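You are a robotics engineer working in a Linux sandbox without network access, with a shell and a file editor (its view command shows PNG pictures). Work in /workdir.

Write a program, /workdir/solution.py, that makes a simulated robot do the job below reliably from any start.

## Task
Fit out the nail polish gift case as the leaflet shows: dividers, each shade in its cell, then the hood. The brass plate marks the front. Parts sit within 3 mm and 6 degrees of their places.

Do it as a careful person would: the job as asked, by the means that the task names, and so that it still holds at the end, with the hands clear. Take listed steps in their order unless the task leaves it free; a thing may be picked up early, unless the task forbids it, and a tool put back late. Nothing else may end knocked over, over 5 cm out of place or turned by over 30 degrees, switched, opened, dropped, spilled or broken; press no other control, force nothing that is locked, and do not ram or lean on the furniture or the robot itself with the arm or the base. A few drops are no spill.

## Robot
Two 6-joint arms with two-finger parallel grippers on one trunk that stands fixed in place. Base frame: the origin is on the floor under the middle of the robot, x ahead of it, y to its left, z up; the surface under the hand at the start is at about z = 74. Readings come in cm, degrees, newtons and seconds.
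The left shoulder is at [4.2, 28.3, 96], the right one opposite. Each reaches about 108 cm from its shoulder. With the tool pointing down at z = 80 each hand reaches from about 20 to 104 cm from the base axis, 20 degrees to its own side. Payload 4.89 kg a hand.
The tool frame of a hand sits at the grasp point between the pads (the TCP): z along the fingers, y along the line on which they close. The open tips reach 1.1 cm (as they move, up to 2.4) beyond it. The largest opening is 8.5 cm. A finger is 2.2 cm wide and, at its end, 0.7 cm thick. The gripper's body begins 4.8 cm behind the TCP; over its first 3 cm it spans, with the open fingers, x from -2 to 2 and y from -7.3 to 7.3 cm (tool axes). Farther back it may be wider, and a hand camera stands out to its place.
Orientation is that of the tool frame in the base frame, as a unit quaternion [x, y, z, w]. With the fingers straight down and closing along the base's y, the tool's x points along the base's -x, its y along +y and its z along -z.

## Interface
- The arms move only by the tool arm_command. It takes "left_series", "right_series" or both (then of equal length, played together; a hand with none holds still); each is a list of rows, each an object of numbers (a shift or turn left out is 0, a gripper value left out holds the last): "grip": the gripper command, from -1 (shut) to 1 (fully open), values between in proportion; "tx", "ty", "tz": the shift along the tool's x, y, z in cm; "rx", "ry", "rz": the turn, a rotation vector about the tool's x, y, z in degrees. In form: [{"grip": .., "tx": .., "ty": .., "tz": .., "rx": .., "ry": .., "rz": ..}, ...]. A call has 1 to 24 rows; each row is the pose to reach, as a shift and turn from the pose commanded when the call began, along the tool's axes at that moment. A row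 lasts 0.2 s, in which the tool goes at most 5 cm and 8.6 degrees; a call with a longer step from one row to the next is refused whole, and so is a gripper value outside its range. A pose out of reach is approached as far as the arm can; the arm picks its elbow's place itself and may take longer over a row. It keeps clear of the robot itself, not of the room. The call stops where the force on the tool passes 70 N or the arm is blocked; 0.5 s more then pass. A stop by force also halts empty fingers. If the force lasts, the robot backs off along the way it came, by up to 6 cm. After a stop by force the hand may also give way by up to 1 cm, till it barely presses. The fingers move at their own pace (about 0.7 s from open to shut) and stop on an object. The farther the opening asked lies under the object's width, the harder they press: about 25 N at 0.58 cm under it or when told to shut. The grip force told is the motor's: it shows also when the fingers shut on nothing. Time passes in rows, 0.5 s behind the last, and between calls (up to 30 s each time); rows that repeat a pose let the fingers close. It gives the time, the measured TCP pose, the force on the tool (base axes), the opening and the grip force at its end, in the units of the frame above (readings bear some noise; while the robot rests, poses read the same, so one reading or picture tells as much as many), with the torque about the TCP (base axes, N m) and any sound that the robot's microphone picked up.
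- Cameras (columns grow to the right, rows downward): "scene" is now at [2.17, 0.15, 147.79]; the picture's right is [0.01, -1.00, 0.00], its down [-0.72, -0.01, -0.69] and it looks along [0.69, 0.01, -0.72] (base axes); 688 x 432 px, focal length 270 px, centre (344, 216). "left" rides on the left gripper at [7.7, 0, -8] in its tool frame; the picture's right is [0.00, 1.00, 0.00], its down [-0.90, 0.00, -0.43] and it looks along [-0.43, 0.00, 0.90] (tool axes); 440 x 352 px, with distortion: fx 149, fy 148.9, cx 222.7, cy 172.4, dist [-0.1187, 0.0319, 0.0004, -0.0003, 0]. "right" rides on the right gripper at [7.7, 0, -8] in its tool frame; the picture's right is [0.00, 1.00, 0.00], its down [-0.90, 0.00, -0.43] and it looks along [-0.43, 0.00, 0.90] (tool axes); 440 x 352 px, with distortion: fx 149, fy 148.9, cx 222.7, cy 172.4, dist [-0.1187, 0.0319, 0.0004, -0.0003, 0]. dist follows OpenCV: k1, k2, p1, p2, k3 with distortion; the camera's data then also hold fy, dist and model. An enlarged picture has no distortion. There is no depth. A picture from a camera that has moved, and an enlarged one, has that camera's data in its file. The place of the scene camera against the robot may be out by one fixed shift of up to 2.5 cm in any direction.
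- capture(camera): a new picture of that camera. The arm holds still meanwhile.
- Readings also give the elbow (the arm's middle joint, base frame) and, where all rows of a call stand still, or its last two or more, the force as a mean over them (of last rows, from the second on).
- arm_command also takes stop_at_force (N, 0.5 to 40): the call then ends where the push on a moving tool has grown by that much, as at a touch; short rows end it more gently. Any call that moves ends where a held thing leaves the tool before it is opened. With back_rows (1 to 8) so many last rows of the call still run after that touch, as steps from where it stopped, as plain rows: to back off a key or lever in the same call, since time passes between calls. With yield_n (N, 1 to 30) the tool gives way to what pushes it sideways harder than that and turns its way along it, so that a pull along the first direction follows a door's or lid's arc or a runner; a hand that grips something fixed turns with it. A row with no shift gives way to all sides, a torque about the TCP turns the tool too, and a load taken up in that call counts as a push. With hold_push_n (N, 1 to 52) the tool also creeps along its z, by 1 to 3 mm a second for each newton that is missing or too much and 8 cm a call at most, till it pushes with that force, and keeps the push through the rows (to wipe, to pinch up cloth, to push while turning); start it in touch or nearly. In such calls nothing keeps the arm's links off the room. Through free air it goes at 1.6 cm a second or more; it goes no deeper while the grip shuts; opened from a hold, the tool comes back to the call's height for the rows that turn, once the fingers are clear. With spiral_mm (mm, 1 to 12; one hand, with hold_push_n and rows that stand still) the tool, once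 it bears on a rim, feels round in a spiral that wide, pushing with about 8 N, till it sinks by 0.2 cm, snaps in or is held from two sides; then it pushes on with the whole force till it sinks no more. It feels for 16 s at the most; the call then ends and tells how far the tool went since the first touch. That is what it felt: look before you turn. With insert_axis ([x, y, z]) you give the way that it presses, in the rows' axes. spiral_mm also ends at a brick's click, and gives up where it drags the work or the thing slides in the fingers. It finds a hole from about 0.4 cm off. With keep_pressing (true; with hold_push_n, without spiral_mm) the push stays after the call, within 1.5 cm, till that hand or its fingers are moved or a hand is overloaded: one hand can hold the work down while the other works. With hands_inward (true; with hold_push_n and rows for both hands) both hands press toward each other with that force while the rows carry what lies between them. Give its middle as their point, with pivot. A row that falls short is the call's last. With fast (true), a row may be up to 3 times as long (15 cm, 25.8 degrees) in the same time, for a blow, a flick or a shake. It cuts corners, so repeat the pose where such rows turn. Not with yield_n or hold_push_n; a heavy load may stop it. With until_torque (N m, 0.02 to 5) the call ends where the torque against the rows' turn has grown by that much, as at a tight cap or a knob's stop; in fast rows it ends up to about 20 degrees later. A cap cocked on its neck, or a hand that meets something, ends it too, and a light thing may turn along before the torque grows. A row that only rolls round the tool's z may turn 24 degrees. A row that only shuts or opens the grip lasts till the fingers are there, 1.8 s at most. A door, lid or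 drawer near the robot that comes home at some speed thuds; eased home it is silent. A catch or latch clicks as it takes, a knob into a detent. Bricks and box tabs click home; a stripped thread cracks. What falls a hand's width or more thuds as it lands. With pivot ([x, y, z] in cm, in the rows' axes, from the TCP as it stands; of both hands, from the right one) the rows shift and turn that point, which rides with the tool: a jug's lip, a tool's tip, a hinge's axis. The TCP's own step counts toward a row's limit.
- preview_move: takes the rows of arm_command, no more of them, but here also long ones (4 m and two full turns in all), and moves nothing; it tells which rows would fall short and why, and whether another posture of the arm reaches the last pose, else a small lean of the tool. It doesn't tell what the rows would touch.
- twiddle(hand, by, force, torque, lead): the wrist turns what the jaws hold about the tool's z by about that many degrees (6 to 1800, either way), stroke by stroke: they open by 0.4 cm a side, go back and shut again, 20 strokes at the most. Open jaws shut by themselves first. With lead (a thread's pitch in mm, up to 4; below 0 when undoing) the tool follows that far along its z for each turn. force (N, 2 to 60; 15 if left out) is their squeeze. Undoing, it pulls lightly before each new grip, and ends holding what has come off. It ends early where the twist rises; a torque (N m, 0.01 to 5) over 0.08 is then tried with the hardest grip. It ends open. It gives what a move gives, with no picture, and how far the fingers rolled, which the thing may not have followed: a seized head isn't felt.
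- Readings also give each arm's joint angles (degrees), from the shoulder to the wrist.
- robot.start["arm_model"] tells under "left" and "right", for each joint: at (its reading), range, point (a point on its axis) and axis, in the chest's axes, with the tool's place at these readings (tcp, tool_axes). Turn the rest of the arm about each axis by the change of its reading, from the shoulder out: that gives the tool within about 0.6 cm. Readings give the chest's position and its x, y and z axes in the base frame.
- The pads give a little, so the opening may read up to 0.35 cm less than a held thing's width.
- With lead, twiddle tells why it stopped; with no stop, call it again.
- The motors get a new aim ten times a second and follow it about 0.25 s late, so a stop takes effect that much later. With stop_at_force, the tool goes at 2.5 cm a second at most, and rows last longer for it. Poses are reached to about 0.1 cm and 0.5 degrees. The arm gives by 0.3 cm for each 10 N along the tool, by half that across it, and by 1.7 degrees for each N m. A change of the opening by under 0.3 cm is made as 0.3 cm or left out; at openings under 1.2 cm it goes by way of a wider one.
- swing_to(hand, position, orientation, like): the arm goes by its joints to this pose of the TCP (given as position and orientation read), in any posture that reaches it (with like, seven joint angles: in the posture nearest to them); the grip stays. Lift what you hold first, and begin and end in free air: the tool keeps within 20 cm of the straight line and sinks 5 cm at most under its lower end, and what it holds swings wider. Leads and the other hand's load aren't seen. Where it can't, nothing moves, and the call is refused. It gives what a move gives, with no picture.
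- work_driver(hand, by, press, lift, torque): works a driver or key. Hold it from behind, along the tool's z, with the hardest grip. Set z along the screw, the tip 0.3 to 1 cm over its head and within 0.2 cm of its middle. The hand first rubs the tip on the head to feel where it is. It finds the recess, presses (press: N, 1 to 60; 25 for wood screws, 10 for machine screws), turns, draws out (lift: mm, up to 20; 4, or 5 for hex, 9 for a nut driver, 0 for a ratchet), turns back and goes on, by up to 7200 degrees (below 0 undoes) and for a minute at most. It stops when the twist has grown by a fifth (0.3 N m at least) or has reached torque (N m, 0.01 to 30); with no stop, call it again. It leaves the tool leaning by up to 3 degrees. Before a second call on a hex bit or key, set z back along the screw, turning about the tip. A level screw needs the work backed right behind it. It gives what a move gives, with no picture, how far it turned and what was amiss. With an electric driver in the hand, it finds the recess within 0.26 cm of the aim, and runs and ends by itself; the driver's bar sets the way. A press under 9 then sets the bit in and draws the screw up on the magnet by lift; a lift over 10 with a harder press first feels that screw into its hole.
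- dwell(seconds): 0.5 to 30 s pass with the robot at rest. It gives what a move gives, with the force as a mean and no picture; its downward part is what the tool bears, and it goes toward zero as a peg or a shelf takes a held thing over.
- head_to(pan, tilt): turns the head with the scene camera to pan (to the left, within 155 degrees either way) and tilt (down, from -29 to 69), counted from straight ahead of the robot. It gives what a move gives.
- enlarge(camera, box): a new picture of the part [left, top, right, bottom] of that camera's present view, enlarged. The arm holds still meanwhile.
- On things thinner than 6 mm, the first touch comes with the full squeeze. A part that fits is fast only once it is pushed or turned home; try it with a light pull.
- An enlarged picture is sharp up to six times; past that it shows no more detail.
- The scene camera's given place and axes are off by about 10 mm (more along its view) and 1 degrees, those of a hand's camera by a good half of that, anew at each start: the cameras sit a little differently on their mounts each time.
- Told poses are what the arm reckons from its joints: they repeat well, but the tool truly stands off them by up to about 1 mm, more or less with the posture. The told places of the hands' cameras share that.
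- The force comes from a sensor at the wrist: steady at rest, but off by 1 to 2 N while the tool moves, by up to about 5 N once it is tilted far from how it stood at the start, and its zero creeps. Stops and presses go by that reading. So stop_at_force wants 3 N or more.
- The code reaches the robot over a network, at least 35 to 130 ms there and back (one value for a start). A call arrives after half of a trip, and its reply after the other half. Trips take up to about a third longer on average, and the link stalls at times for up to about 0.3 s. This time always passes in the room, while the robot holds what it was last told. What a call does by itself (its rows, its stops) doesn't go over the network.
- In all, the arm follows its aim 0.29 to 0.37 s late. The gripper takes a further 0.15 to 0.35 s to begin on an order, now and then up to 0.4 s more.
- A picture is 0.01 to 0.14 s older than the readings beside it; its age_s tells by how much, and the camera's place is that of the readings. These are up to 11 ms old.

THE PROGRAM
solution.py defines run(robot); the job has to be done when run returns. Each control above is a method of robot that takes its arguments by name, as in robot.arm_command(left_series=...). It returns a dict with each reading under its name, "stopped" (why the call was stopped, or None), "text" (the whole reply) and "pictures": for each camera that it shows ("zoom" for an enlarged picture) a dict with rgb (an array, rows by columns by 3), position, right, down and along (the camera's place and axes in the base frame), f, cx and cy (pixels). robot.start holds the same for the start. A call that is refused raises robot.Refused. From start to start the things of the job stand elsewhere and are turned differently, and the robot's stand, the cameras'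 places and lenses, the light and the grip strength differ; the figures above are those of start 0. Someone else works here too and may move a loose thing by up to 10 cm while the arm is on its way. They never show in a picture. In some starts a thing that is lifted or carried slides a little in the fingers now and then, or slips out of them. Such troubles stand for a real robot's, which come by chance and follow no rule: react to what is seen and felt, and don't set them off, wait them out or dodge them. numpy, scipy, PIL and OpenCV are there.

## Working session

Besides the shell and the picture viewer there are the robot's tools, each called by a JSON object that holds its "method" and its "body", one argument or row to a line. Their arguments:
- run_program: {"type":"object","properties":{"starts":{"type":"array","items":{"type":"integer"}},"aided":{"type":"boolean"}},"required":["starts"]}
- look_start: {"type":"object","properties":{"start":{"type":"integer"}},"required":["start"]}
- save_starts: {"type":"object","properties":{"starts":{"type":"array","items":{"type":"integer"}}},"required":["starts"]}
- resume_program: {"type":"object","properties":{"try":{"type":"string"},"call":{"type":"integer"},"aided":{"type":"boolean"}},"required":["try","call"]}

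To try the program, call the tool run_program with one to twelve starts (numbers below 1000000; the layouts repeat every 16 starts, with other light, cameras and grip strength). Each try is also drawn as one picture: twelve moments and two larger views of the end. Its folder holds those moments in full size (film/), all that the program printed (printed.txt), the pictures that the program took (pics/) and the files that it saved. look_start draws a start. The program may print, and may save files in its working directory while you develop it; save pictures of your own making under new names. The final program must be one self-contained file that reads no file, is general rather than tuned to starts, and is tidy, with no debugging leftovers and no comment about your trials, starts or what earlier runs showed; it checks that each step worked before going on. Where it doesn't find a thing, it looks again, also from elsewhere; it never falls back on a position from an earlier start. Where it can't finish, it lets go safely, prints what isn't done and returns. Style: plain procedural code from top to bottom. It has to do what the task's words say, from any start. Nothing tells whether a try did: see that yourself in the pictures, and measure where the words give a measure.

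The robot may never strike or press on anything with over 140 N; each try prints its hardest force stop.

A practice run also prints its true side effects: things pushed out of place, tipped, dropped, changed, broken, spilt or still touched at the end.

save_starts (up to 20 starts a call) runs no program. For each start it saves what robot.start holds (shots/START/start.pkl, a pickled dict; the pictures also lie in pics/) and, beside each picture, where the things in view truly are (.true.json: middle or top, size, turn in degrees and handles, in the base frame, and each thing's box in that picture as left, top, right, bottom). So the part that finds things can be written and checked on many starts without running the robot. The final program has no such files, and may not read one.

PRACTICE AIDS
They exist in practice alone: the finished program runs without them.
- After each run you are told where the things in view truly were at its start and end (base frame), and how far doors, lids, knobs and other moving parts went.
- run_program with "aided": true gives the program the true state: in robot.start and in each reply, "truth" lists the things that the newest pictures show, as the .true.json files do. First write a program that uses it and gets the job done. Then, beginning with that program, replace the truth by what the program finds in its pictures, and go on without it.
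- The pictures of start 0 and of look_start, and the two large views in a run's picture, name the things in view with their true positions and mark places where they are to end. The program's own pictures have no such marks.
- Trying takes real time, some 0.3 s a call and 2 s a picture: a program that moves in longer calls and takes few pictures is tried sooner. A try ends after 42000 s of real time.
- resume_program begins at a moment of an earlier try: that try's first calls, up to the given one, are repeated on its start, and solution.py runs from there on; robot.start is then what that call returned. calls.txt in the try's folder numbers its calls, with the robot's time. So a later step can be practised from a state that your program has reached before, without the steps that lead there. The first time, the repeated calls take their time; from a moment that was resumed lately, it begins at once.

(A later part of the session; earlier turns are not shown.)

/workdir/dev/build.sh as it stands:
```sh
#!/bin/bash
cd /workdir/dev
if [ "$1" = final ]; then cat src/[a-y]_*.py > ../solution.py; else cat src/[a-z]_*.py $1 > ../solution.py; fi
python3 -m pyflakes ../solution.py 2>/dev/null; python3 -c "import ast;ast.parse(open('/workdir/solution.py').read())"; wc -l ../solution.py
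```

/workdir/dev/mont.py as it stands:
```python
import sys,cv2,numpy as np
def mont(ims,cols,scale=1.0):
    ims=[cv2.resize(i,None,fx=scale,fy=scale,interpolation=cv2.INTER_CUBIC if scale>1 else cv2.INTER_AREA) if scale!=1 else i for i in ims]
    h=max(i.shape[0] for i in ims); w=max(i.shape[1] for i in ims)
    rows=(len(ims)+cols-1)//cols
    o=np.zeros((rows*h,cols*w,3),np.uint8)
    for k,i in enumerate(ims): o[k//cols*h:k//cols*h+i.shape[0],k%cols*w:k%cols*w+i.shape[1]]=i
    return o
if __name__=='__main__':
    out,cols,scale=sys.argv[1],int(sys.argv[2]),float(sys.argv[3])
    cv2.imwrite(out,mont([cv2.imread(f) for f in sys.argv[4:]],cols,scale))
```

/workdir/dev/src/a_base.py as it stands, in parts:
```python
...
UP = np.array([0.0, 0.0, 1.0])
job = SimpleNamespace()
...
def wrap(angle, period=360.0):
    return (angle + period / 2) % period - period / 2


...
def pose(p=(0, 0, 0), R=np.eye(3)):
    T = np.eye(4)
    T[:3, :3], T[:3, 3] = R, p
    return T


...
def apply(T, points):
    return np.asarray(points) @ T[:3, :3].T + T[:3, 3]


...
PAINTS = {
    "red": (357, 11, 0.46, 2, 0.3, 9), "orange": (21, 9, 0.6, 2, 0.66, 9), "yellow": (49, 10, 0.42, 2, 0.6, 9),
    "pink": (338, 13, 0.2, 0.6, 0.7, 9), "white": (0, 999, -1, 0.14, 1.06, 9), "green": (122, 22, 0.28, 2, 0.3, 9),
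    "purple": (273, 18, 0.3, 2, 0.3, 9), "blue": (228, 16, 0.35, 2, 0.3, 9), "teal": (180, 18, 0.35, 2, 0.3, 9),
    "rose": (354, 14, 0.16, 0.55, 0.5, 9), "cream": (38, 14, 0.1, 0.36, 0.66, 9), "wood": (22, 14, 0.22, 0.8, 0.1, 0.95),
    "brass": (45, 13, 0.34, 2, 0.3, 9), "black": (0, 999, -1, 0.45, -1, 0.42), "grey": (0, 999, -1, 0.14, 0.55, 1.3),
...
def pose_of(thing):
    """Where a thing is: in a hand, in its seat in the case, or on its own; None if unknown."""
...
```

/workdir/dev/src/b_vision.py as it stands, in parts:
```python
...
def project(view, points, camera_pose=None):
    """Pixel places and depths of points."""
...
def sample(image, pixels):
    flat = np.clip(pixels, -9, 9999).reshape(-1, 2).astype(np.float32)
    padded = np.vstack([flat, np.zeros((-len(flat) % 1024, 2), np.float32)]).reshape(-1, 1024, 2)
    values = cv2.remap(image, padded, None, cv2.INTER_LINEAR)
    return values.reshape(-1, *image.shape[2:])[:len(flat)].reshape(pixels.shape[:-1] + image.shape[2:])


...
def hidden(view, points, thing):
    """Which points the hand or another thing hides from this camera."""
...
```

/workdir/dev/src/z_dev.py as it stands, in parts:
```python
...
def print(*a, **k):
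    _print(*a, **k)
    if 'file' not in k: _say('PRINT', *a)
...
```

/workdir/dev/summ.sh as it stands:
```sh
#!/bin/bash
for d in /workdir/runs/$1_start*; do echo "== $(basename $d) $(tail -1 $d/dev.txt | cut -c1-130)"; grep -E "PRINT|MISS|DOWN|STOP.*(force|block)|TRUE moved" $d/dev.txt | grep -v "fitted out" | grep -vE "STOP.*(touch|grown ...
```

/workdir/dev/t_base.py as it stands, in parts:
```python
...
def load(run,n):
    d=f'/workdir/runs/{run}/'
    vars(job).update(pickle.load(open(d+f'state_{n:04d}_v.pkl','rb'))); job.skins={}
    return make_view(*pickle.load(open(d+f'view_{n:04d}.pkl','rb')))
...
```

```bash
cd /workdir; cat dev/src/z_dev.py; cat dev/x_hood.py dev/x_drop.py dev/x_bot.py
```

```text
# ---- DEV TAIL
import pickle, time, traceback
np.set_printoptions(suppress=True, precision=2, linewidth=170)
_D = SimpleNamespace(n=0, log=open('dev.txt', 'w'), truth={}, calls=0, stop=None)
def _say(*a):
    print(f"[{_D.calls} t{job.reading['time_s']:.0f}]", *a, file=_D.log, flush=True)
def _p(T):
    return 'None' if T is None else f"{T[:3,3]} yaw {yaw_of(T):.2f} tilt {np.degrees(np.arccos(min(1,abs(T[2,2])))):.2f}"
class _R:
    def __init__(s, r): s.r = r; s.start = r.start; s.Refused = r.Refused
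    def __getattr__(s, k):
        def f(**kw):
            o = getattr(s.r, k)(**kw); _D.calls += 1
            if o.get('stopped'): _say('   STOP', k, o['stopped'][:100], [o.get(h + '_wrist_force') for h in HANDS if h + '_series' in kw])
            for l in o.get('text', '').split('\n'):
                if any(w in l for w in ('sound', 'heard', 'thud', 'click', 'spiral', 'short')) and 'truth' not in l: _say('   TEXT', l[:150])
            if o.get('truth') and k in ('enlarge', 'capture'):
                _D.now = list(o['truth']); job.reading.update(o)
                held = [x for x in job.things.values() if x.hand]; ts = list(o['truth'])
                for x in held:
                    mine = [t for t in ts if x.kind in t['name'] and (x.kind != 'bottle' or x.paint in t['name'])]
                    mid = np.array([0, 0, {'divider': 1.5, 'bottle': 3.73, 'hood': 4.4}[x.kind]]); P = pose_of(x)
                    if mine:
                        t = min(mine, key=lambda t: np.linalg.norm(apply(P, mid) - t['centre'])); ts.remove(t)
                        _D.held = t['centre'] - apply(P, mid)
                        _say('   TRUE held', t['name'], 'true-est', _D.held, 'dyaw', round(wrap(t['yaw'] - yaw_of(P), 90), 1), 'tilt', t['tilt'])
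                for t in ts:
                    c = np.array(t['centre']); prev = _D.truth.setdefault(t['name'], [])
                    if prev and min(np.linalg.norm(c - q) for q in prev) > 0.15: _say('   TRUE moved', t['name'], c, t['yaw'], t['tilt'], 'from', prev[-1])
                    if not prev or min(np.linalg.norm(c - q) for q in prev) > 0.15: prev.append(c)
            return o
        return f
def _rel(o, thing):
    t = [t for t in getattr(_D, 'now', []) if t['name'] == 'gift case']
    if t and thing.hand and hasattr(_D, 'held'):
        e = _D.held - (np.array(t[0]['centre']) - apply(job.case.T, [0, 0, 1.6]))
        _say('  REL', thing.kind, thing.hand, 'tool-frame', *np.round(turn(-yaw_of(tool(thing.hand)) * UP) @ e, 3), 'tilt', round(np.degrees(np.arcsin(tool(thing.hand)[2, 0]))))
def _overlay(view, thing, T):
    im = np.clip(view.rgb[:, :, ::-1] * 150, 0, 255).astype(np.uint8).copy()
    m = edge_marks(view, thing, T, 0.08)
    for p in project(view, apply(T, outline(view, thing, T)[0]))[0]: cv2.circle(im, tuple(np.round(p * 16).astype(int)), 12, (255, 255, 0), -1, cv2.LINE_AA, 4)
    for p in (m.pixels if m else []): cv2.circle(im, tuple(np.round(p * 16).astype(int)), 12, (0, 0, 255), -1, cv2.LINE_AA, 4)
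    return im
def _wrap(name, after=None, before=None):
    f = globals()[name]
    def g(*a, **k):
        if before: before(*a, **k)
        o = f(*a, **k)
        if after: after(o, *a, **k)
        return o
    globals()[name] = g
def _state(tag):
    d = {k: v for k, v in vars(job).items() if k not in ('robot', 'skins', 'reading')}
    d['reading'] = {k: v for k, v in job.reading.items() if k != 'pictures'}
    d['truth'] = getattr(_D, 'now', None)
    pickle.dump(d, open(f'state_{_D.calls:04d}_{tag}.pkl', 'wb'))
def _mv(view, picture, camera):
    view.n = _D.calls
    pickle.dump((picture, camera), open(f'view_{_D.calls:04d}.pkl', 'wb')); _state('v')
def _ref(o, view, thing, T, window, *a, **k):
    if (window != 0.7 or o[0] > 0.5) and not fallen(T): _say('     refine', getattr(thing, 'name', thing.kind), f'v{view.n} w{window} share {o[0]:.2f}', _p(o[1]), 'shift', (o[1] - T)[:3, 3], round(wrap(yaw_of(o[1]) - yaw_of(T)), 2))
    _D.view = view
def _shot(view, thing, tag=''):
    cv2.imwrite(f'o_{view.n:04d}_{thing.kind}{tag}.jpg', _overlay(view, thing, pose_of(thing)))
_wrap('make_view', _mv); _wrap('refine', _ref)
_wrap('best_spot', lambda o, view, thing, stance, *a: (view.camera != 'scene' or o[0] > 0.15) and _say('     scan', stance, thing.paint, f'v{view.n} {o[0]:.2f}', _p(o[1])))
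_wrap('sight', lambda o, hand, thing, *a: (_say('  sight', hand, thing.name, bool(o), _p(thing.T)), o and _shot(o, thing)))
_wrap('measure_divider', lambda o, thing, view: (_say('  grip foot in tool', inverse(thing.grip)[:3, 3], 'w', view.width), _shot(view, thing, '_held')))
_wrap('adjust_mount', lambda o, cam, *a: _say('MOUNT', cam, job.mount[cam][:3, 3], rotvec(job.mount[cam][:3, :3]), np.array(o), 'case', _p(job.case.T)))
_wrap('align_rack', lambda o, *a: _say('  rack', _p(job.rack.T)))
_wrap('look_round', lambda o, *a: _say('ROUND', '; '.join(f"{t.name} {t.T[:2,3].round(1)}" for t in job.parts if t.T is not None and t.seat is None)))
_wrap('survey', lambda o, *a: _say('SURVEY', '; '.join(f"{t.name} {None if t.T is None else t.T[:2,3].round(1)}" for t in job.parts + [job.rack])))
_wrap('turn_to_front', lambda o, *a: _say('FRONT', _p(job.case.T)))
_wrap('plan_pick', lambda o, thing, *a: o and _say('  plan', thing.name, o.hand, _p(o.take), 'cost', round(o.cost, 2), 'w', round(o.width, 2), 'stroke', o.stroke))
_wrap('feel', lambda o, hand, T, *a: o and _say('  touch', round(distance_between(T, tool(hand)), 2), job.reading[hand + '_wrist_force'], _p(tool(hand))))
_wrap('settle', lambda o, hand, T, foot, play: _say('  settled', (inverse(T @ foot) @ tool(hand) @ foot)[:3, 3], round(yaw_of(inverse(T @ foot) @ tool(hand) @ foot), 2)))
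_wrap('fit_fallen', lambda o, view, thing, T: _say('     fallen', f'v{view.n} {o[0]:.2f}', apply(o[1], middle_of(thing)), o[1][2, :3]))
_wrap('fit_hood', lambda o, view, *a: _say('     hood', f'v{view.n} {o[0]:.2f}', apply(o[1], middle_of(job.hood)), o[1][2, :3]))
_wrap('hand_over', lambda o, thing: _say('PASSED', thing.name, _p(pose_of(thing)), [job.reading[h + '_wrist_force'] for h in HANDS]))
_wrap('close_on', lambda o, hand, thing, *a: _say('  closed', opening(hand), job.reading[hand + '_gripper_force'], job.reading[hand + '_wrist_force']))
_wrap('check_below', _rel)
_wrap('shades_show', lambda o, view: _say('  shades', o))
_wrap('press_home', lambda o, thing, seat: _say('HOME' if o else 'MISS', thing.name, (inverse(job.case.T @ seat) @ pose_of(thing))[:3, 3]))
def _tw(thing):
    t = [t for t in getattr(_D, 'now', []) if thing.kind == 'bottle' and t['name'].startswith(thing.paint + ' polish')]
    return round(wrap(t[0]['yaw'] - yaw_of(pose_of(thing)), 90), 2) if t else None
_wrap('seen_in_seat', lambda o, hand, thing: (_say('SEAT', thing.name, round(o, 2), 'true', _tw(thing)), _shot(_D.view, thing, '_seat')))
_wrap('straighten', lambda o, hand, thing, twist: _say('PRINT straightened', thing.name, twist))
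_wrap('set_down', lambda o, thing: _say('DOWN', thing.name, _p(thing.T)))
_wrap('advance', None, lambda thing, *a: (_state('part'), _say('BEGIN', thing.name, thing.hand)))
_print = print
def print(*a, **k):
    _print(*a, **k)
    if 'file' not in k: _say('PRINT', *a)
_run = run
def run(robot):
    try: _run(_R(robot))
    except Exception: print(traceback.format_exc()[-700:])
    ts = robot.capture(camera='scene').get('truth')
    if ts:
        c = [t for t in ts if t['name'] == 'gift case'][0]; C = upright(*c['centre'][:2], 74, c['yaw']); out = []
        for p in job.parts:
            mine = [t for t in ts if p.kind in t['name'] and (p.kind == 'hood' or t['name'].startswith({'rose': 'pink'}.get(p.paint, p.paint)))]
            goal = apply(C @ p.home, [0, 0, {'divider': 1.5, 'bottle': 3.73, 'hood': 4.4}[p.kind]])
            if not mine: out.append((0, 0, p.name + '?')); continue
            t = min(mine, key=lambda t: np.linalg.norm(goal - t['centre']))
            out.append((round(float(np.linalg.norm(goal - t['centre'])), 2), round(abs(wrap(t['yaw'] - c['yaw'], 90))) + t['tilt'], p.name))
        _say('SCORE', max(out), max(out, key=lambda o: o[1]), [o[2] for o in out if o[2][-1] == '?'])

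# ---- DEV INJECTION: drop the hood on purpose, from a resumed state
_pick0 = pick
_DROPS = list(DROPS)
def pick(thing):
    was = thing.astray
    _pick0(thing)
    if thing is not job.hood or not thing.hand or thing.astray or not _DROPS: return
    x, y, z, az, tilt = _DROPS.pop(0); h = thing.hand
    _say('PRINT INJECT', x, y, z, az, tilt)
    opts = [pose((x, y, job.table + z), turn((az + d) * UP) @ turn([0, tilt, 0]) @ turn(q * UP)) @ pose((0, 0, -3.4)) @ thing.grip for q in (0, 90, 180, 270) for d in (0, 30, -30)]
    opts = [T for T in opts if reachable(h, T) and reachable(h, aloft(h, T))]; opts = [T for T in opts if clearance(h, T, 2.2, obstacles()) > 0 and abs(T[2, 1]) < 0.7] or opts
    T = min(opts, key=lambda T: abs(unwound_yaw(h, T) - unwound_yaw(h, tool(h))))
    travel(h, T)
    try: lower(h, T)
    except Setback: pass
    command(h, [{'grip': 0.3}]); call('dwell', seconds=1.5); move(h, backed(tool(h), 3), raised(backed(tool(h), 3), 6)); command(h, [{'grip': -1.0}])
    raise Setback('dropped on purpose')
def _run(robot):
    d = pickle.load(open(STATE, 'rb')); rd = d.pop('reading'); vars(job).update(d)
    job.robot, job.skins, job.reading = robot, {}, dict(rd); job.reading.update(robot.start)
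    for _ in range(len(_DROPS) + 2):
        fit_part(job.hood); job.hood.failed = []
    print('hood seated' if job.hood.seat is not None else 'hood NOT seated')
    for h in HANDS: park(h)

# ---- DEV INJECTION: drop parts on purpose
_rng = None
_done = set()
_pick0 = pick
def pick(thing):
    global _rng
    _pick0(thing)
    if _rng is None: _rng = np.random.default_rng(int(abs(job.case.T[0, 3]) * 1000))
    if not thing.hand or thing.name in _done or thing.lying or not _WANT(thing): return
    _done.add(thing.name); h = thing.hand; P = pose_of(thing)
    if thing.kind == 'divider':
        x = [_rng.uniform(-1, 1), _rng.choice([-1, 1]) * _rng.uniform(0.3, 1.2), 0, _rng.uniform(-12, 12), 0, _rng.uniform(-6, 6)]
    elif thing.kind == 'bottle':
        a = _rng.uniform(0, 6.28); x = [0, 0, -3, 32 * np.cos(a), 32 * np.sin(a), 0]
    else:
        x = _HOOD
    _say('INJECT', thing.name, np.array(x))
    try: move(h, nudged(tool(h), P, x), stride=1.5)
    except Setback: pass
    command(h, [{'grip': 0.0}]); call('dwell', seconds=1.0); move(h, raised(tool(h), 4)); command(h, [{'grip': -1.0}])
_WANT = lambda t: t.kind == 'divider' or t.paint in ('yellow', 'red', 'white')
_steps0 = leaflet_steps
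def leaflet_steps():
    s = _steps0(); return s
_do0 = do_step
def do_step(parts):
    if parts[0].kind == 'bottle': _do0([p for p in parts if _WANT(p)]); return False
    return _do0(parts)

# ---- DEV INJECTION: drop parts on purpose
_rng = None
_done = set()
_pick0 = pick
def pick(thing):
    global _rng
    _pick0(thing)
    if _rng is None: _rng = np.random.default_rng(int(abs(job.case.T[0, 3]) * 1000))
    if not thing.hand or thing.name in _done or thing.lying or not _WANT(thing): return
    _done.add(thing.name); h = thing.hand; P = pose_of(thing)
    if thing.kind == 'divider':
        x = [_rng.uniform(-1, 1), _rng.choice([-1, 1]) * _rng.uniform(0.3, 1.2), 0, _rng.uniform(-12, 12), 0, _rng.uniform(-6, 6)]
    elif thing.kind == 'bottle':
        a = _rng.uniform(0, 6.28); x = [0, 0, -3, 32 * np.cos(a), 32 * np.sin(a), 0]
    else:
        x = _HOOD
    _say('INJECT', thing.name, np.array(x))
    try: move(h, nudged(tool(h), P, x), stride=1.5)
    except Setback: pass
    command(h, [{'grip': 0.0}]); call('dwell', seconds=1.0); move(h, raised(tool(h), 4)); command(h, [{'grip': -1.0}])
_WANT = lambda t: t.kind == 'bottle'
_do0 = do_step
def do_step(parts):
    if parts[0].kind == 'bottle':
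        far = sorted(parts, key=lambda p: -p.T[0, 3])[:5]
        _do0(far); return False
    return True
```

```bash
cd /workdir; cp -r dev/src dev/src_027; dev/build.sh
```

```text
1988 ../solution.py
```

{"method": "run_program", "body": {
  "starts": [58,59],
  "aided": true
}}

```text
start 58: the program ran to its end; ended at 739 s after 397 calls; force stops 0; side effects: none; picture: runs/028_start58/film.png
truly, at the start (base frame, cm): gift case middle [74.7, -5.7, 75.6], turned 84.0 degrees; pink divider middle [80.5, -22.0, 76.1], turned -90.0 degrees; pink divider middle [84.5, -22.0, 76.1], turned -90.0 degrees; cream divider middle [88.5, -22.0, 76.1], turned -90.0 degrees; cream divider middle [92.5, -22.0, 76.1], turned -90.0 degrees; red polish bottle middle [88.4, -4.2, 77.7], turned 24.0 degrees; orange polish bottle middle [80.0, 17.8, 77.7], turned -46.0 degrees; yellow polish bottle middle [88.4, 12.4, 77.7], turned -61.0 degrees; pink polish bottle middle [106.3, 14.6, 77.7], turned 46.0 degrees; white polish bottle middle [77.8, 8.7, 77.7], turned 120.0 degrees; green polish bottle middle [94.3, -9.7, 77.7], turned 62.0 degrees; purple polish bottle middle [70.2, 15.6, 77.7], turned -87.0 degrees; blue polish bottle middle [94.2, 6.5, 77.7], turned -28.0 degrees; teal polish bottle middle [62.7, 19.6, 77.7], turned 162.0 degrees; clear hood middle [83.2, -50.5, 78.4], turned 171.0 degrees
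truly, at the end (base frame, cm): gift case middle [74.7, -5.7, 75.6], turned 84.0 degrees; pink divider middle [72.9, -5.5, 76.1], turned -96.0 degrees; pink divider middle [76.6, -5.9, 76.1], turned -96.0 degrees; cream divider middle [75.0, -3.9, 76.1], turned -6.0 degrees; cream divider middle [74.6, -7.6, 76.1], turned -6.0 degrees; red polish bottle middle [70.8, -9.0, 78.3], turned 84.0 degrees; orange polish bottle middle [71.1, -5.3, 78.3], turned -6.0 degrees; yellow polish bottle middle [71.5, -1.8, 78.3], turned -95.0 degrees; pink polish bottle middle [74.3, -9.4, 78.3], turned -5.0 degrees; white polish bottle middle [74.7, -5.8, 78.3], turned 85.0 degrees; green polish bottle middle [75.2, -2.2, 78.3], turned 84.0 degrees; purple polish bottle middle [78.0, -9.7, 78.3], turned -96.0 degrees; blue polish bottle middle [78.3, -6.1, 78.3], turned -95.0 degrees; teal polish bottle middle [78.8, -2.6, 78.3], turned 175.0 degrees; clear hood middle [74.7, -5.7, 80.6], turned 174.0 degrees
The gift case is fitted out.

start 59: the program ran to its end; ended at 664 s after 369 calls; force stops 0; side effects: none; picture: runs/028_start59/film.png
truly, at the start (base frame, cm): gift case middle [77.3, -2.1, 75.6], turned -91.0 degrees; pink divider middle [70.5, -22.0, 76.1], turned -90.0 degrees; pink divider middle [74.5, -22.0, 76.1], turned -90.0 degrees; cream divider middle [78.5, -22.0, 76.1], turned -90.0 degrees; cream divider middle [82.5, -22.0, 76.1], turned -90.0 degrees; red polish bottle middle [83.5, 19.1, 77.7], turned 105.0 degrees; orange polish bottle middle [82.5, 29.8, 77.7], turned -10.0 degrees; yellow polish bottle middle [84.3, 8.0, 77.7], turned -109.0 degrees; pink polish bottle middle [68.1, 21.6, 77.7], turned -152.0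 degrees; white polish bottle middle [54.2, -1.7, 77.7], turned -50.0 degrees; green polish bottle middle [60.6, -2.5, 77.7], turned -22.0 degrees; purple polish bottle middle [66.4, 11.9, 77.7], turned -102.0 degrees; blue polish bottle middle [91.9, 23.4, 77.7], turned -35.0 degrees; teal polish bottle middle [89.2, -10.0, 77.7], turned 5.0 degrees; clear hood middle [78.0, -43.3, 78.4], turned 18.0 degrees
truly, at the end (base frame, cm): gift case middle [77.3, -2.1, 75.6], turned -91.0 degrees; pink divider middle [79.1, -2.2, 76.1], turned -91.0 degrees; pink divider middle [75.4, -2.1, 76.1], turned -91.0 degrees; cream divider middle [77.3, -0.3, 76.1], turned -1.0 degrees; cream divider middle [77.2, -4.0, 76.1], turned -1.0 degrees; red polish bottle middle [81.0, 1.4, 78.3], turned 89.0 degrees; orange polish bottle middle [80.9, -2.3, 78.3], turned -1.0 degrees; yellow polish bottle middle [80.9, -5.9, 78.3], turned -92.0 degrees; pink polish bottle middle [77.3, 1.5, 78.3], turned 179.0 degrees; white polish bottle middle [77.3, -2.1, 78.3], turned -92.0 degrees; green polish bottle middle [77.2, -5.9, 78.3], turned -1.0 degrees; purple polish bottle middle [73.6, 1.5, 78.3], turned -91.0 degrees; blue polish bottle middle [73.6, -2.2, 78.3], turned -2.0 degrees; teal polish bottle middle [73.6, -5.6, 78.3], turned -1.0 degrees; clear hood middle [77.3, -2.1, 80.6], turned -1.0 degrees
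The gift case is fitted out.
```

```bash
cd /workdir; dev/summ.sh 028; grep -n "" runs/025_start52/dev.txt | grep -v "refine\|scan" | cut -c1-190 | head -70
```

```text
== 028_start58 [396 t739] SCORE (0.18, 1, 'teal polish') (0.13, 1, 'yellow polish') []
[276 t517] DOWN pink polish [59.   -5.   74.01] yaw -90.00 tilt 0.00
== 028_start59 [368 t664] SCORE (0.17, 1, 'blue polish') (0.09, 1, 'yellow polish') []
1:[0 t936] BEGIN hood None
2:[0 t936]   plan hood right [ 74.4  -43.    83.57] yaw 75.00 tilt 0.00 cost 0.08 w 2.2 stroke None
3:[3 t941]    TRUE moved pink divider [80.5 -4.4 76.1] -103.0 0 from [76.9 -3.5 76.1]
4:[3 t941]    TRUE moved cream divider [78.2 -5.7 76.1] -13.0 0 from [79.1 -2.2 76.1]
14:[3 t941]   sight right hood True [ 74.74 -43.    74.05] yaw -40.83 tilt 0.01
15:[3 t941]   plan hood right [ 74.74 -43.    83.58] yaw 79.17 tilt 0.01 cost 0.17 w 2.2 stroke None
17:[5 t945]   sight right case True [78.72 -4.01 74.06] yaw 76.75 tilt 0.25
19:[8 t951]   sight right hood True [ 74.71 -43.02  74.08] yaw -40.84 tilt 0.03
20:[11 t956]   closed 2.17 37.7 [-0.3, -0.6, -0.9]
21:[12 t958] PRINT INJECT 77 -24 9 20 5 0
22:[13 t958]    STOP arm_command stopped in row 9 (right hand): the held thing left the tool; the commanded pose is now the measured  [[-0.6, -0.6, -0.3]]
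23:[13 t958]    TEXT heard: thud
24:[13 t961] PRINT hood: the right hand was stopped: stopped in row 9 (right hand): the held thing left the tool; the commanded pose is now the measured one
25:[13 t961] BEGIN hood None
26:[15 t965]    TRUE moved clear hood [ 59.2 -39.5  78.4] 113.0 160 from [ 74.7 -43.   78.4]
27:[17 t965]      hood v15 0.61 [ 59.08 -39.65  78.46] [-0.34 -0.   -0.94]
28:[17 t965]      hood v16 0.00 [0.  0.  4.4] [0. 0. 1.]
29:[17 t965]      hood v17 0.00 [0.  0.  4.4] [0. 0. 1.]
30:[17 t965] BEGIN hood None
31:[17 t965]   plan hood right [ 62.98 -44.85  83.06] yaw 23.32 tilt 4.63 cost 1.16 w 0.28 stroke None
32:[20 t976]      hood v20 0.76 [ 59.23 -39.52  78.43] [-0.34  0.01 -0.94]
33:[20 t976]   sight right hood True [ 60.57 -38.89  82.57] yaw -156.97 tilt 19.75
34:[20 t976]   plan hood right [ 63.07 -44.67  83.13] yaw 23.03 tilt 4.79 cost 0.04 w 0.28 stroke None
35:[22 t980]      hood v22 0.87 [ 59.3  -39.59  78.51] [-0.34  0.01 -0.94]
36:[22 t980]   sight right hood True [ 60.67 -38.98  82.65] yaw -156.97 tilt 19.90
37:[26 t988]   closed 0.28 33.8 [-0.7, -1.0, -0.3]
38:[27 t991] BEGIN hood right
39:[28 t991]    STOP arm_command stopped in row 10 (right hand): the held thing left the tool; the commanded pose is now the measured [[-0.4, -1.3, 0.3]]
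40:[28 t991]    TEXT heard: thud
41:[28 t993] PRINT hood: the right hand was stopped: stopped in row 10 (right hand): the held thing left the tool; the commanded pose is now the measured one
42:[29 t993]    TEXT heard: thud
43:[30 t996]    TRUE moved clear hood [ 44.5 -94.7   4.4] 162.0 0 from [ 59.2 -39.5  78.4]
44:[32 t996] ROUND 
45:[32 t996] BEGIN hood None
46:[35 t996]      hood v33 0.00 [0.  0.  4.4] [0. 0. 1.]
47:[35 t996]      hood v34 0.00 [0.  0.  4.4] [0. 0. 1.]
48:[35 t996]      hood v35 0.00 [0.  0.  4.4] [0. 0. 1.]
49:[37 t1006]      hood v37 0.00 [0.  0.  4.4] [0. 0. 1.]
52:[39 t1010]      hood v39 0.00 [0.  0.  4.4] [0. 0. 1.]
54:[41 t1014]      hood v41 0.00 [0.  0.  4.4] [0. 0. 1.]
55:[43 t1019]      hood v43 0.00 [0.  0.  4.4] [0. 0. 1.]
56:[46 t1026]      hood v46 0.00 [0.  0.  4.4] [0. 0. 1.]
58:[48 t1029]      hood v48 0.00 [0.  0.  4.4] [0. 0. 1.]
60:[50 t1034]      hood v50 0.00 [0.  0.  4.4] [0. 0. 1.]
61:[52 t1038]      hood v52 0.00 [0.  0.  4.4] [0. 0. 1.]
62:[52 t1038] PRINT hood: the hood is not in sight
63:[52 t1038] BEGIN hood None
64:[56 t1043]      hood v54 0.00 [0.  0.  4.4] [0. 0. 1.]
65:[56 t1043]      hood v55 0.00 [0.  0.  4.4] [0. 0. 1.]
66:[56 t1043]      hood v56 0.00 [0.  0.  4.4] [0. 0. 1.]
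68:[58 t1052]      hood v58 0.00 [0.  0.  4.4] [0. 0. 1.]
71:[60 t1057]      hood v60 0.00 [0.  0.  4.4] [0. 0. 1.]
72:[62 t1062]      hood v62 0.00 [0.  0.  4.4] [0. 0. 1.]
73:[64 t1066]      hood v64 0.00 [0.  0.  4.4] [0. 0. 1.]
74:[67 t1073]      hood v67 0.00 [0.  0.  4.4] [0. 0. 1.]
76:[69 t1077]      hood v69 0.00 [0.  0.  4.4] [0. 0. 1.]
78:[71 t1081]      hood v71 0.00 [0.  0.  4.4] [0. 0. 1.]
80:[73 t1086]      hood v73 0.00 [0.  0.  4.4] [0. 0. 1.]
81:[73 t1086] PRINT hood: the hood is not in sight
82:[73 t1086] BEGIN hood None
83:[77 t1091]      hood v75 0.00 [0.  0.  4.4] [0. 0. 1.]
84:[77 t1091]      hood v76 0.00 [0.  0.  4.4] [0. 0. 1.]
85:[77 t1091]      hood v77 0.00 [0.  0.  4.4] [0. 0. 1.]
86:[79 t1100]      hood v79 0.00 [0.  0.  4.4] [0. 0. 1.]
89:[81 t1104]      hood v81 0.00 [0.  0.  4.4] [0. 0. 1.]
92:[83 t1109]      hood v83 0.00 [0.  0.  4.4] [0. 0. 1.]
93:[85 t1114]      hood v85 0.00 [0.  0.  4.4] [0. 0. 1.]
95:[88 t1120]      hood v88 0.00 [0.  0.  4.4] [0. 0. 1.]
97:[90 t1124]      hood v90 0.00 [0.  0.  4.4] [0. 0. 1.]
99:[92 t1128]      hood v92 0.00 [0.  0.  4.4] [0. 0. 1.]
```

```bash
cd /workdir; dev/build.sh final; grep -n "open(\|pickle\|truth" solution.py
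```

```text
1878 ../solution.py
```

{"method": "run_program", "body": {
  "starts": [60,61]
}}

```text
start 60: the program ran to its end; ended at 693 s after 382 calls; force stops 0; side effects: none; picture: runs/029_start60/film.png
truly, at the start (base frame, cm): gift case middle [68.8, -13.0, 75.6], turned -42.0 degrees; pink divider middle [80.5, -32.0, 76.1], turned -90.0 degrees; pink divider middle [84.5, -32.0, 76.1], turned -90.0 degrees; cream divider middle [88.5, -32.0, 76.1], turned -90.0 degrees; cream divider middle [92.5, -32.0, 76.1], turned -90.0 degrees; red polish bottle middle [96.4, -9.1, 77.7], turned 115.0 degrees; orange polish bottle middle [80.2, 13.8, 77.7], turned -121.0 degrees; yellow polish bottle middle [96.9, -18.5, 77.7], turned -113.0 degrees; pink polish bottle middle [91.0, 9.5, 77.7], turned 158.0 degrees; white polish bottle middle [87.5, -3.4, 77.7], turned -24.0 degrees; green polish bottle middle [73.9, -28.5, 77.7], turned 25.0 degrees; purple polish bottle middle [103.6, 2.4, 77.7], turned 99.0 degrees; blue polish bottle middle [83.6, -21.5, 77.7], turned -102.0 degrees; teal polish bottle middle [85.3, 19.5, 77.7], turned -100.0 degrees; clear hood middle [85.7, -49.4, 78.4], turned -52.0 degrees
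truly, at the end (base frame, cm): gift case middle [68.8, -13.0, 75.6], turned -42.0 degrees; pink divider middle [67.6, -14.4, 76.1], turned -42.0 degrees; pink divider middle [70.0, -11.7, 76.1], turned -42.0 degrees; cream divider middle [70.2, -14.2, 76.1], turned -132.0 degrees; cream divider middle [67.5, -11.8, 76.1], turned -132.0 degrees; red polish bottle middle [68.6, -7.9, 78.3], turned 139.0 degrees; orange polish bottle middle [71.2, -10.3, 78.3], turned -134.0 degrees; yellow polish bottle middle [73.9, -12.8, 78.3], turned -132.0 degrees; pink polish bottle middle [66.1, -10.6, 78.3], turned 138.0 degrees; white polish bottle middle [68.7, -13.1, 78.3], turned -43.0 degrees; green polish bottle middle [71.5, -15.4, 78.3], turned 48.0 degrees; purple polish bottle middle [63.6, -13.3, 78.3], turned 137.0 degrees; blue polish bottle middle [66.4, -15.6, 78.3], turned -132.0 degrees; teal polish bottle middle [69.0, -18.2, 78.3], turned -132.0 degrees; clear hood middle [68.8, -13.0, 80.6], turned -43.0 degrees
The gift case is fitted out.

start 61: the program crashed; ended at 707 s after 384 calls; force stops 0; side effects: none; picture: runs/029_start61/film.png
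truly, at the start (base frame, cm): gift case middle [91.6, -10.1, 75.6], turned -12.0 degrees; pink divider middle [75.5, -27.0, 76.1], turned -90.0 degrees; pink divider middle [79.5, -27.0, 76.1], turned -90.0 degrees; cream divider middle [83.5, -27.0, 76.1], turned -90.0 degrees; cream divider middle [87.5, -27.0, 76.1], turned -90.0 degrees; red polish bottle middle [63.5, -11.6, 77.7], turned 28.0 degrees; orange polish bottle middle [86.2, 9.0, 77.7], turned 0.0 degrees; yellow polish bottle middle [91.6, 13.5, 77.7], turned -77.0 degrees; pink polish bottle middle [94.4, 3.3, 77.7], turned -169.0 degrees; white polish bottle middle [59.2, -0.8, 77.7], turned -32.0 degrees; green polish bottle middle [75.4, 10.7, 77.7], turned -24.0 degrees; purple polish bottle middle [77.9, -1.3, 77.7], turned -27.0 degrees; blue polish bottle middle [94.3, -21.7, 77.7], turned -97.0 degrees; teal polish bottle middle [73.9, -14.8, 77.7], turned 66.0 degrees; clear hood middle [68.3, -53.3, 78.4], turned 117.0 degrees
truly, at the end (base frame, cm): gift case middle [91.6, -10.1, 75.6], turned -12.0 degrees; pink divider middle [92.0, -8.3, 76.1], turned -12.0 degrees; pink divider middle [91.2, -11.8, 76.1], turned -12.0 degrees; cream divider middle [93.4, -10.4, 76.1], turned -102.0 degrees; cream divider middle [89.8, -9.6, 76.1], turned -102.0 degrees; red polish bottle middle [88.7, -5.7, 78.3], turned -13.0 degrees; orange polish bottle middle [92.3, -6.5, 78.3], turned -13.0 degrees; yellow polish bottle middle [96.0, -7.4, 78.3], turned -102.0 degrees; pink polish bottle middle [88.0, -9.3, 78.3], turned 168.0 degrees; white polish bottle middle [91.5, -10.0, 78.3], turned -12.0 degrees; green polish bottle middle [95.0, -10.8, 78.3], turned -12.0 degrees; purple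 polish bottle middle [87.1, -12.8, 78.3], turned -13.0 degrees; blue polish bottle middle [90.8, -13.6, 78.3], turned -103.0 degrees; teal polish bottle middle [94.3, -14.3, 78.3], turned 78.0 degrees; clear hood middle [65.0, -4.9, 78.4], turned 90.0 degrees
hood: the case has moved
hood: the case has moved
Traceback (most recent call last):
  File "solution.py", line 1872, in run
    if not do_step(parts):
           ~~~~~~~^^^^^^^
  File "solution.py", line 1862, in do_step
    fit_part(part)
    ~~~~~~~~^^^^^^
  File "solution.py", line 1853, in fit_part
    attempt("looking round", look_round)
    ~~~~~~~^^^^^^^^^^^^^^^^^^^^^^^^^^^^^
  File "solution.py", line 1813, in attempt
    step(*arguments)
    ~~~~^^^^^^^^^^^^
  File "solution.py", line 1061, in look_round
    for T in search(views, part, part.T[:2, 3], 12, 0.5):
             ~~~~~~^^^^^^^^^^^^^^^^^^^^^^^^^^^^^^^^^^^^^
  File "solution.py", line 975, in search
    for stance in [thing.kind] + ["fallen " + thing.kind] * thing.astray:
                                 ~~~~~~~~~~~~~~~~~~~~~~~~~^~~~~~~~~~~~~~
TypeError: can't multiply sequence by non-int of type 'numpy.bool'
```

```bash
cd /workdir; ls runs/029_start61; tail -50 runs/029_start61/calls.txt | cut -c1-160; ls runs/029_start61/pics | tail -24
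```

```text
calls.txt
film
film.png
pics
printed.txt
solution.py
335 608.7 s enlarge
336 611.8 s arm_command
337 612.0 s enlarge
338 616.2 s arm_command
339 616.4 s enlarge
340 620.5 s arm_command
341 622.4 s arm_command
342 622.6 s enlarge
343 623.6 s arm_command
344 626.2 s arm_command
345 627.8 s arm_command
346 629.9 s arm_command
347 635.0 s arm_command
348 635.1 s enlarge
349 638.5 s arm_command
350 641.3 s arm_command
351 641.4 s enlarge
352 644.6 s arm_command
353 647.4 s arm_command
354 652.3 s arm_command
355 654.9 s arm_command
356 656.3 s arm_command
357 657.7 s arm_command
358 659.1 s arm_command
359 660.4 s arm_command
360 660.6 s enlarge
361 663.8 s arm_command
362 664.0 s enlarge
363 666.9 s arm_command
364 669.1 s arm_command
365 669.2 s enlarge
366 670.4 s arm_command
367 672.9 s arm_command
368 674.3 s arm_command
369 676.5 s arm_command
370 679.5 s arm_command
371 679.6 s enlarge
372 682.4 s arm_command
373 685.2 s arm_command
374 685.3 s enlarge
375 688.5 s arm_command
376 691.5 s arm_command
377 696.4 s arm_command
378 699.2 s arm_command
379 700.4 s arm_command
380 701.7 s arm_command
381 706.1 s arm_command
382 706.2 s enlarge
383 706.4 s enlarge
384 706.6 s enlarge
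385_zoom.json
385_zoom.png
388_zoom.json
388_zoom.png
394_zoom.json
394_zoom.png
398_zoom.json
398_zoom.png
407_zoom.json
407_zoom.png
409_zoom.json
409_zoom.png
412_zoom.json
412_zoom.png
419_zoom.json
419_zoom.png
422_zoom.json
422_zoom.png
430_zoom.json
430_zoom.png
431_zoom.json
431_zoom.png
432_zoom.json
432_zoom.png
```

View /workdir/runs/029_start61/film.png

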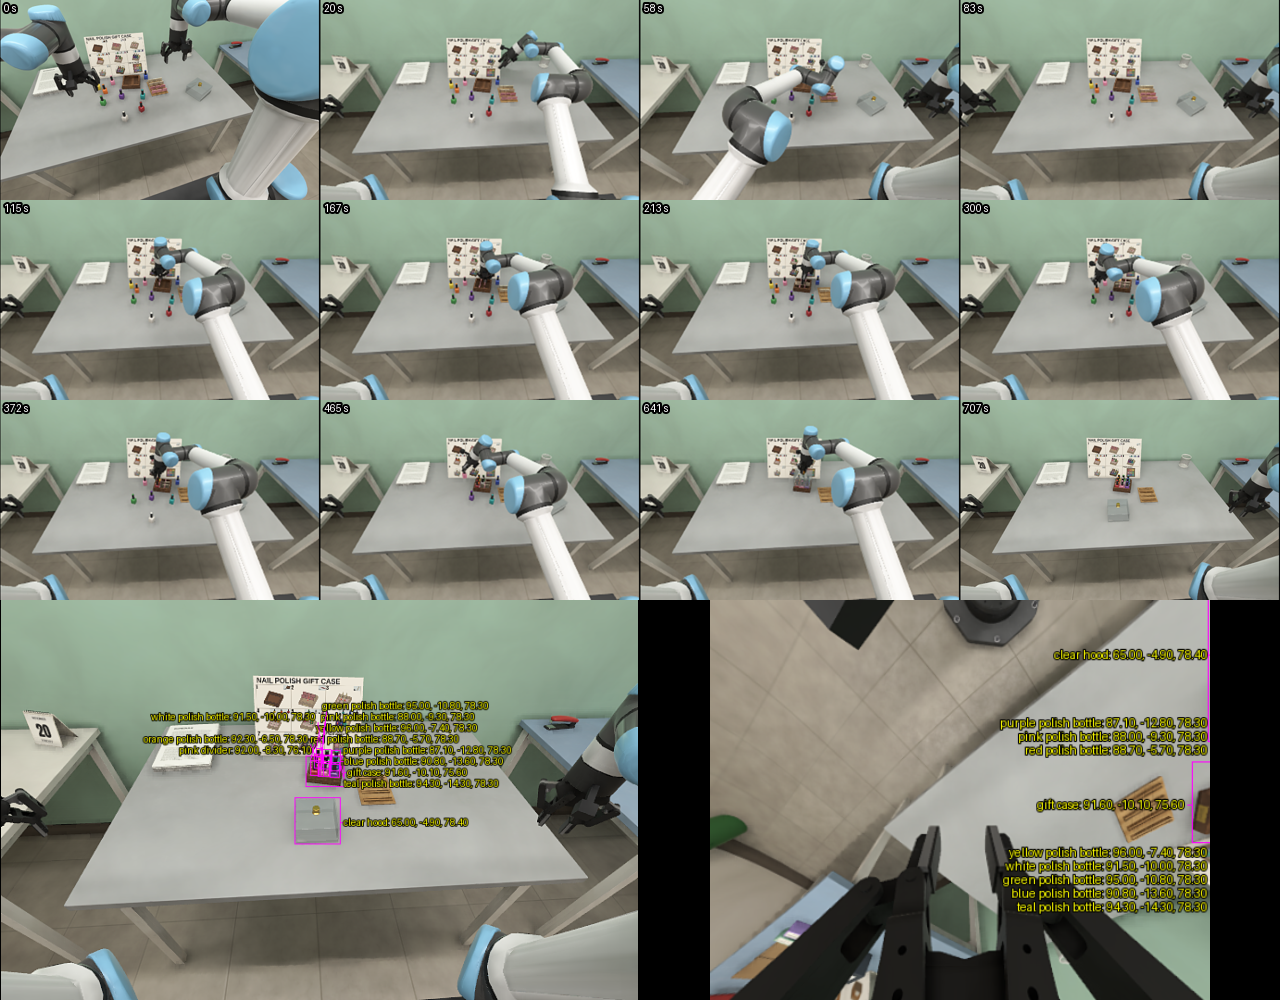

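```bash
cd /workdir; ls runs/029_start61/pics/*.png | tail -14; python3 - <<'E'
import cv2, numpy as np, glob
fs=sorted(glob.glob('/workdir/runs/029_start61/pics/*_zoom.png'))[-12:-3]
print(fs)
ims=[cv2.resize(cv2.imread(f),(440,352)) for f in fs]
for im,f in zip(ims,fs): cv2.putText(im,f[-12:-9],(5,20),0,0.7,(0,0,255),2)
cv2.imwrite('/workdir/dev/a.png',np.vstack([np.hstack(ims[i:i+3]) for i in (0,3,6)]))
E
```

```text
runs/029_start61/pics/381_zoom.png
runs/029_start61/pics/383_zoom.png
runs/029_start61/pics/385_zoom.png
runs/029_start61/pics/388_zoom.png
runs/029_start61/pics/394_zoom.png
runs/029_start61/pics/398_zoom.png
runs/029_start61/pics/407_zoom.png
runs/029_start61/pics/409_zoom.png
runs/029_start61/pics/412_zoom.png
runs/029_start61/pics/419_zoom.png
runs/029_start61/pics/422_zoom.png
runs/029_start61/pics/430_zoom.png
runs/029_start61/pics/431_zoom.png
runs/029_start61/pics/432_zoom.png
['/workdir/runs/029_start61/pics/385_zoom.png', '/workdir/runs/029_start61/pics/388_zoom.png', '/workdir/runs/029_start61/pics/394_zoom.png', '/workdir/runs/029_start61/pics/398_zoom.png', '/workdir/runs/029_start61/pics/407_zoom.png', '/workdir/runs/029_start61/pics/409_zoom.png', '/workdir/runs/029_start61/pics/412_zoom.png', '/workdir/runs/029_start61/pics/419_zoom.png', '/workdir/runs/029_start61/pics/422_zoom.png']
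```

View /workdir/dev/a.png

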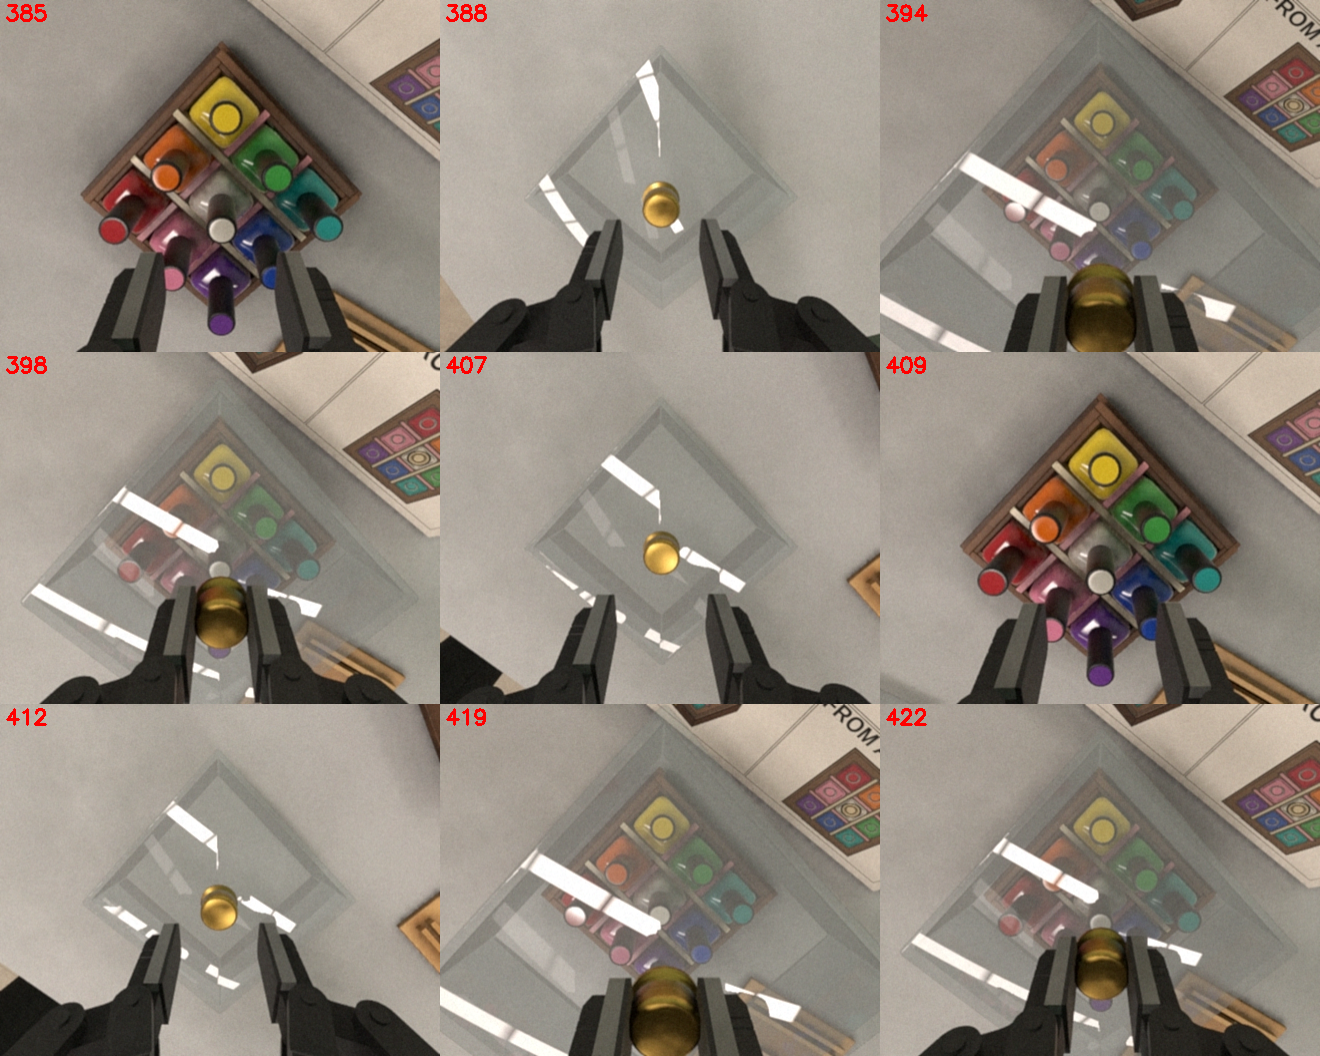

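```bash
cd /workdir/dev; cat t_base.py ed.py; python3 -c "import coverage; print(coverage.__version__)"; grep -l "shades" ../runs/0[12]*/dev.txt | wc -l; grep -h "shades False" ../runs/0[12]*/dev.txt | wc -l; du -sh ../runs; df -h /workdir | tail -1
```

```text
import sys,pickle,time
sys.path.insert(0,'/workdir/dev')
from mont import mont
import glob
src=''.join(open(f).read() for f in sorted(glob.glob('/workdir/dev/src/[a-y]_*.py')))
exec(compile(src,'sol','exec'))
np.set_printoptions(suppress=True,linewidth=170,precision=2)
def overlay(view,items,s=1.5,hand=False):
    im=np.clip(view.rgb[:,:,::-1]*150,0,255).astype(np.uint8); im=cv2.resize(im,None,fx=s,fy=s,interpolation=cv2.INTER_CUBIC)
    def dot(p,c):
        if abs(p).max()<5000: cv2.circle(im,tuple(np.round(((p+.5)*s-.5)*16).astype(int)),14,c,-1,cv2.LINE_AA,4)
    for th,T in items:
        m=edge_marks(view,th,T,0.1)
        for p in project(view,apply(T,outline(view,th,T)[0]))[0]: dot(p,(255,255,0))
        if m:
            for p in m.pixels: dot(p,(0,0,255))
    if hand:
        for b in hand_solids(view.width)[:-2]:
            uv=project(view,apply(view.tool,b[:3]+grid(*[np.linspace(-1,1,5)]*3)*b[3:6]))[0]
            h=cv2.convexHull(np.clip(uv*s,-3000,3000).astype(np.int32)); cv2.polylines(im,[h],True,(0,255,0),1)
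    return im
def load(run,n):
    d=f'/workdir/runs/{run}/'
    vars(job).update(pickle.load(open(d+f'state_{n:04d}_v.pkl','rb'))); job.skins={}
    return make_view(*pickle.load(open(d+f'view_{n:04d}.pkl','rb')))
def raw(run,n):
    return pickle.load(open(f'/workdir/runs/{run}/view_{n:04d}.pkl','rb'))[0]['rgb'][:,:,::-1].copy()
def sub(f,old,new,count=1):
    p='/workdir/dev/src/'+f+'.py'; s=open(p).read()
    assert old in s,(f,old[:60]); open(p,'w').write(s.replace(old,new) if count==0 else s.replace(old,new,count))
def block(f,a,b,new):
    p='/workdir/dev/src/'+f+'.py'; s=open(p).read()
    i=s.index(a); j=s.index(b,i+1) if b else len(s); open(p,'w').write(s[:i]+new+s[j:])
41
0
5.0G	../runs
/dev/vda        252G  6.4G   75G   8% /Traceback (most recent call last):
  File "<string>", line 1, in <module>
    import coverage; print(coverage.__version__)
    ^^^^^^^^^^^^^^^
ModuleNotFoundError: No module named 'coverage'
```

```bash
cd /workdir/dev; cat > t_shade.py <<'E'
from t_base import *
import re,os
rng=np.random.default_rng(0)
def stats(view):
    bottles=[p for p in job.parts if p.kind=='bottle' and p.paint!='white']
    pts=np.array([apply(pose_of(p),7.46*UP) for p in bottles])
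    hsv=cv2.cvtColor(sample(view.rgb,project(view,pts)[0])[None],cv2.COLOR_RGB2HSV)[0]
    return np.abs(wrap(hsv[:,0]-[PAINTS[p.paint][0] for p in bottles])),hsv[:,1],hidden(view,pts,job.hood)
good=[];bad=[];S=[]
for f in sorted(glob.glob('/workdir/runs/0[12]*/dev.txt')):
    run=f.split('/')[-2]
    for n in re.findall(r'\[(\d+) t\d+\]\s+shades',open(f).read()):
        try: v=load(run,int(n))
        except Exception as e: continue
        if not hasattr(job,'parts') or any(p.seat is None for p in job.parts if p.kind=='bottle'): continue
        dh,s,hid=stats(v); good.append([((dh<22)&(s>t)).sum() for t in (0,0.1,0.15,0.2)]+[(~hid).sum()]); S+=list(s[(dh<22)&~hid])
        T=job.case.T
        for k in range(40):
            a=rng.uniform(0,6.28); r=rng.uniform(1,10)
            job.case.T=pose((r*np.cos(a),r*np.sin(a),0))@T
            dh,s,hid=stats(v); bad.append([((dh<22)&(s>t)).sum() for t in (0,0.1,0.15,0.2)]+[r])
good=np.array(good);bad=np.array(bad);print(len(good),np.percentile(S,[0,1,5,50]))
for j in range(5): print('good',j,np.bincount(good[:,j],minlength=9))
for j in range(4): print('bad',j,np.bincount(bad[:,j].astype(int),minlength=9),np.bincount(bad[bad[:,4]>2.5,j].astype(int),minlength=9))
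E
OMP_NUM_THREADS=1 python3 t_shade.py
```

```text
88 [0.02 0.07 0.16 0.26]
good 0 [ 0  0  0  0  0  6 33 14 35]
good 1 [ 0  0  0  0  0 11 32 11 34]
good 2 [ 0  0  0  0  0 14 30 11 33]
good 3 [ 0  0  0  1  8 26 17 20 16]
good 4 [ 0  0  0  0  0  0  6 31 51]
bad 0 [1096 1142  695  300  164   65   37   16    5] [1052 1032  566  184   62   26    2    1    0]
bad 1 [2475  710  167   94   47   19    7    1    0] [2302  515   75   24    6    2    1    0    0]
bad 2 [2758  582  122   32   19    5    2    0    0] [2497  382   44    2    0    0    0    0    0]
bad 3 [2963  463   71   16    4    3    0    0    0] [2602  304   19    0    0    0    0    0    0]
```

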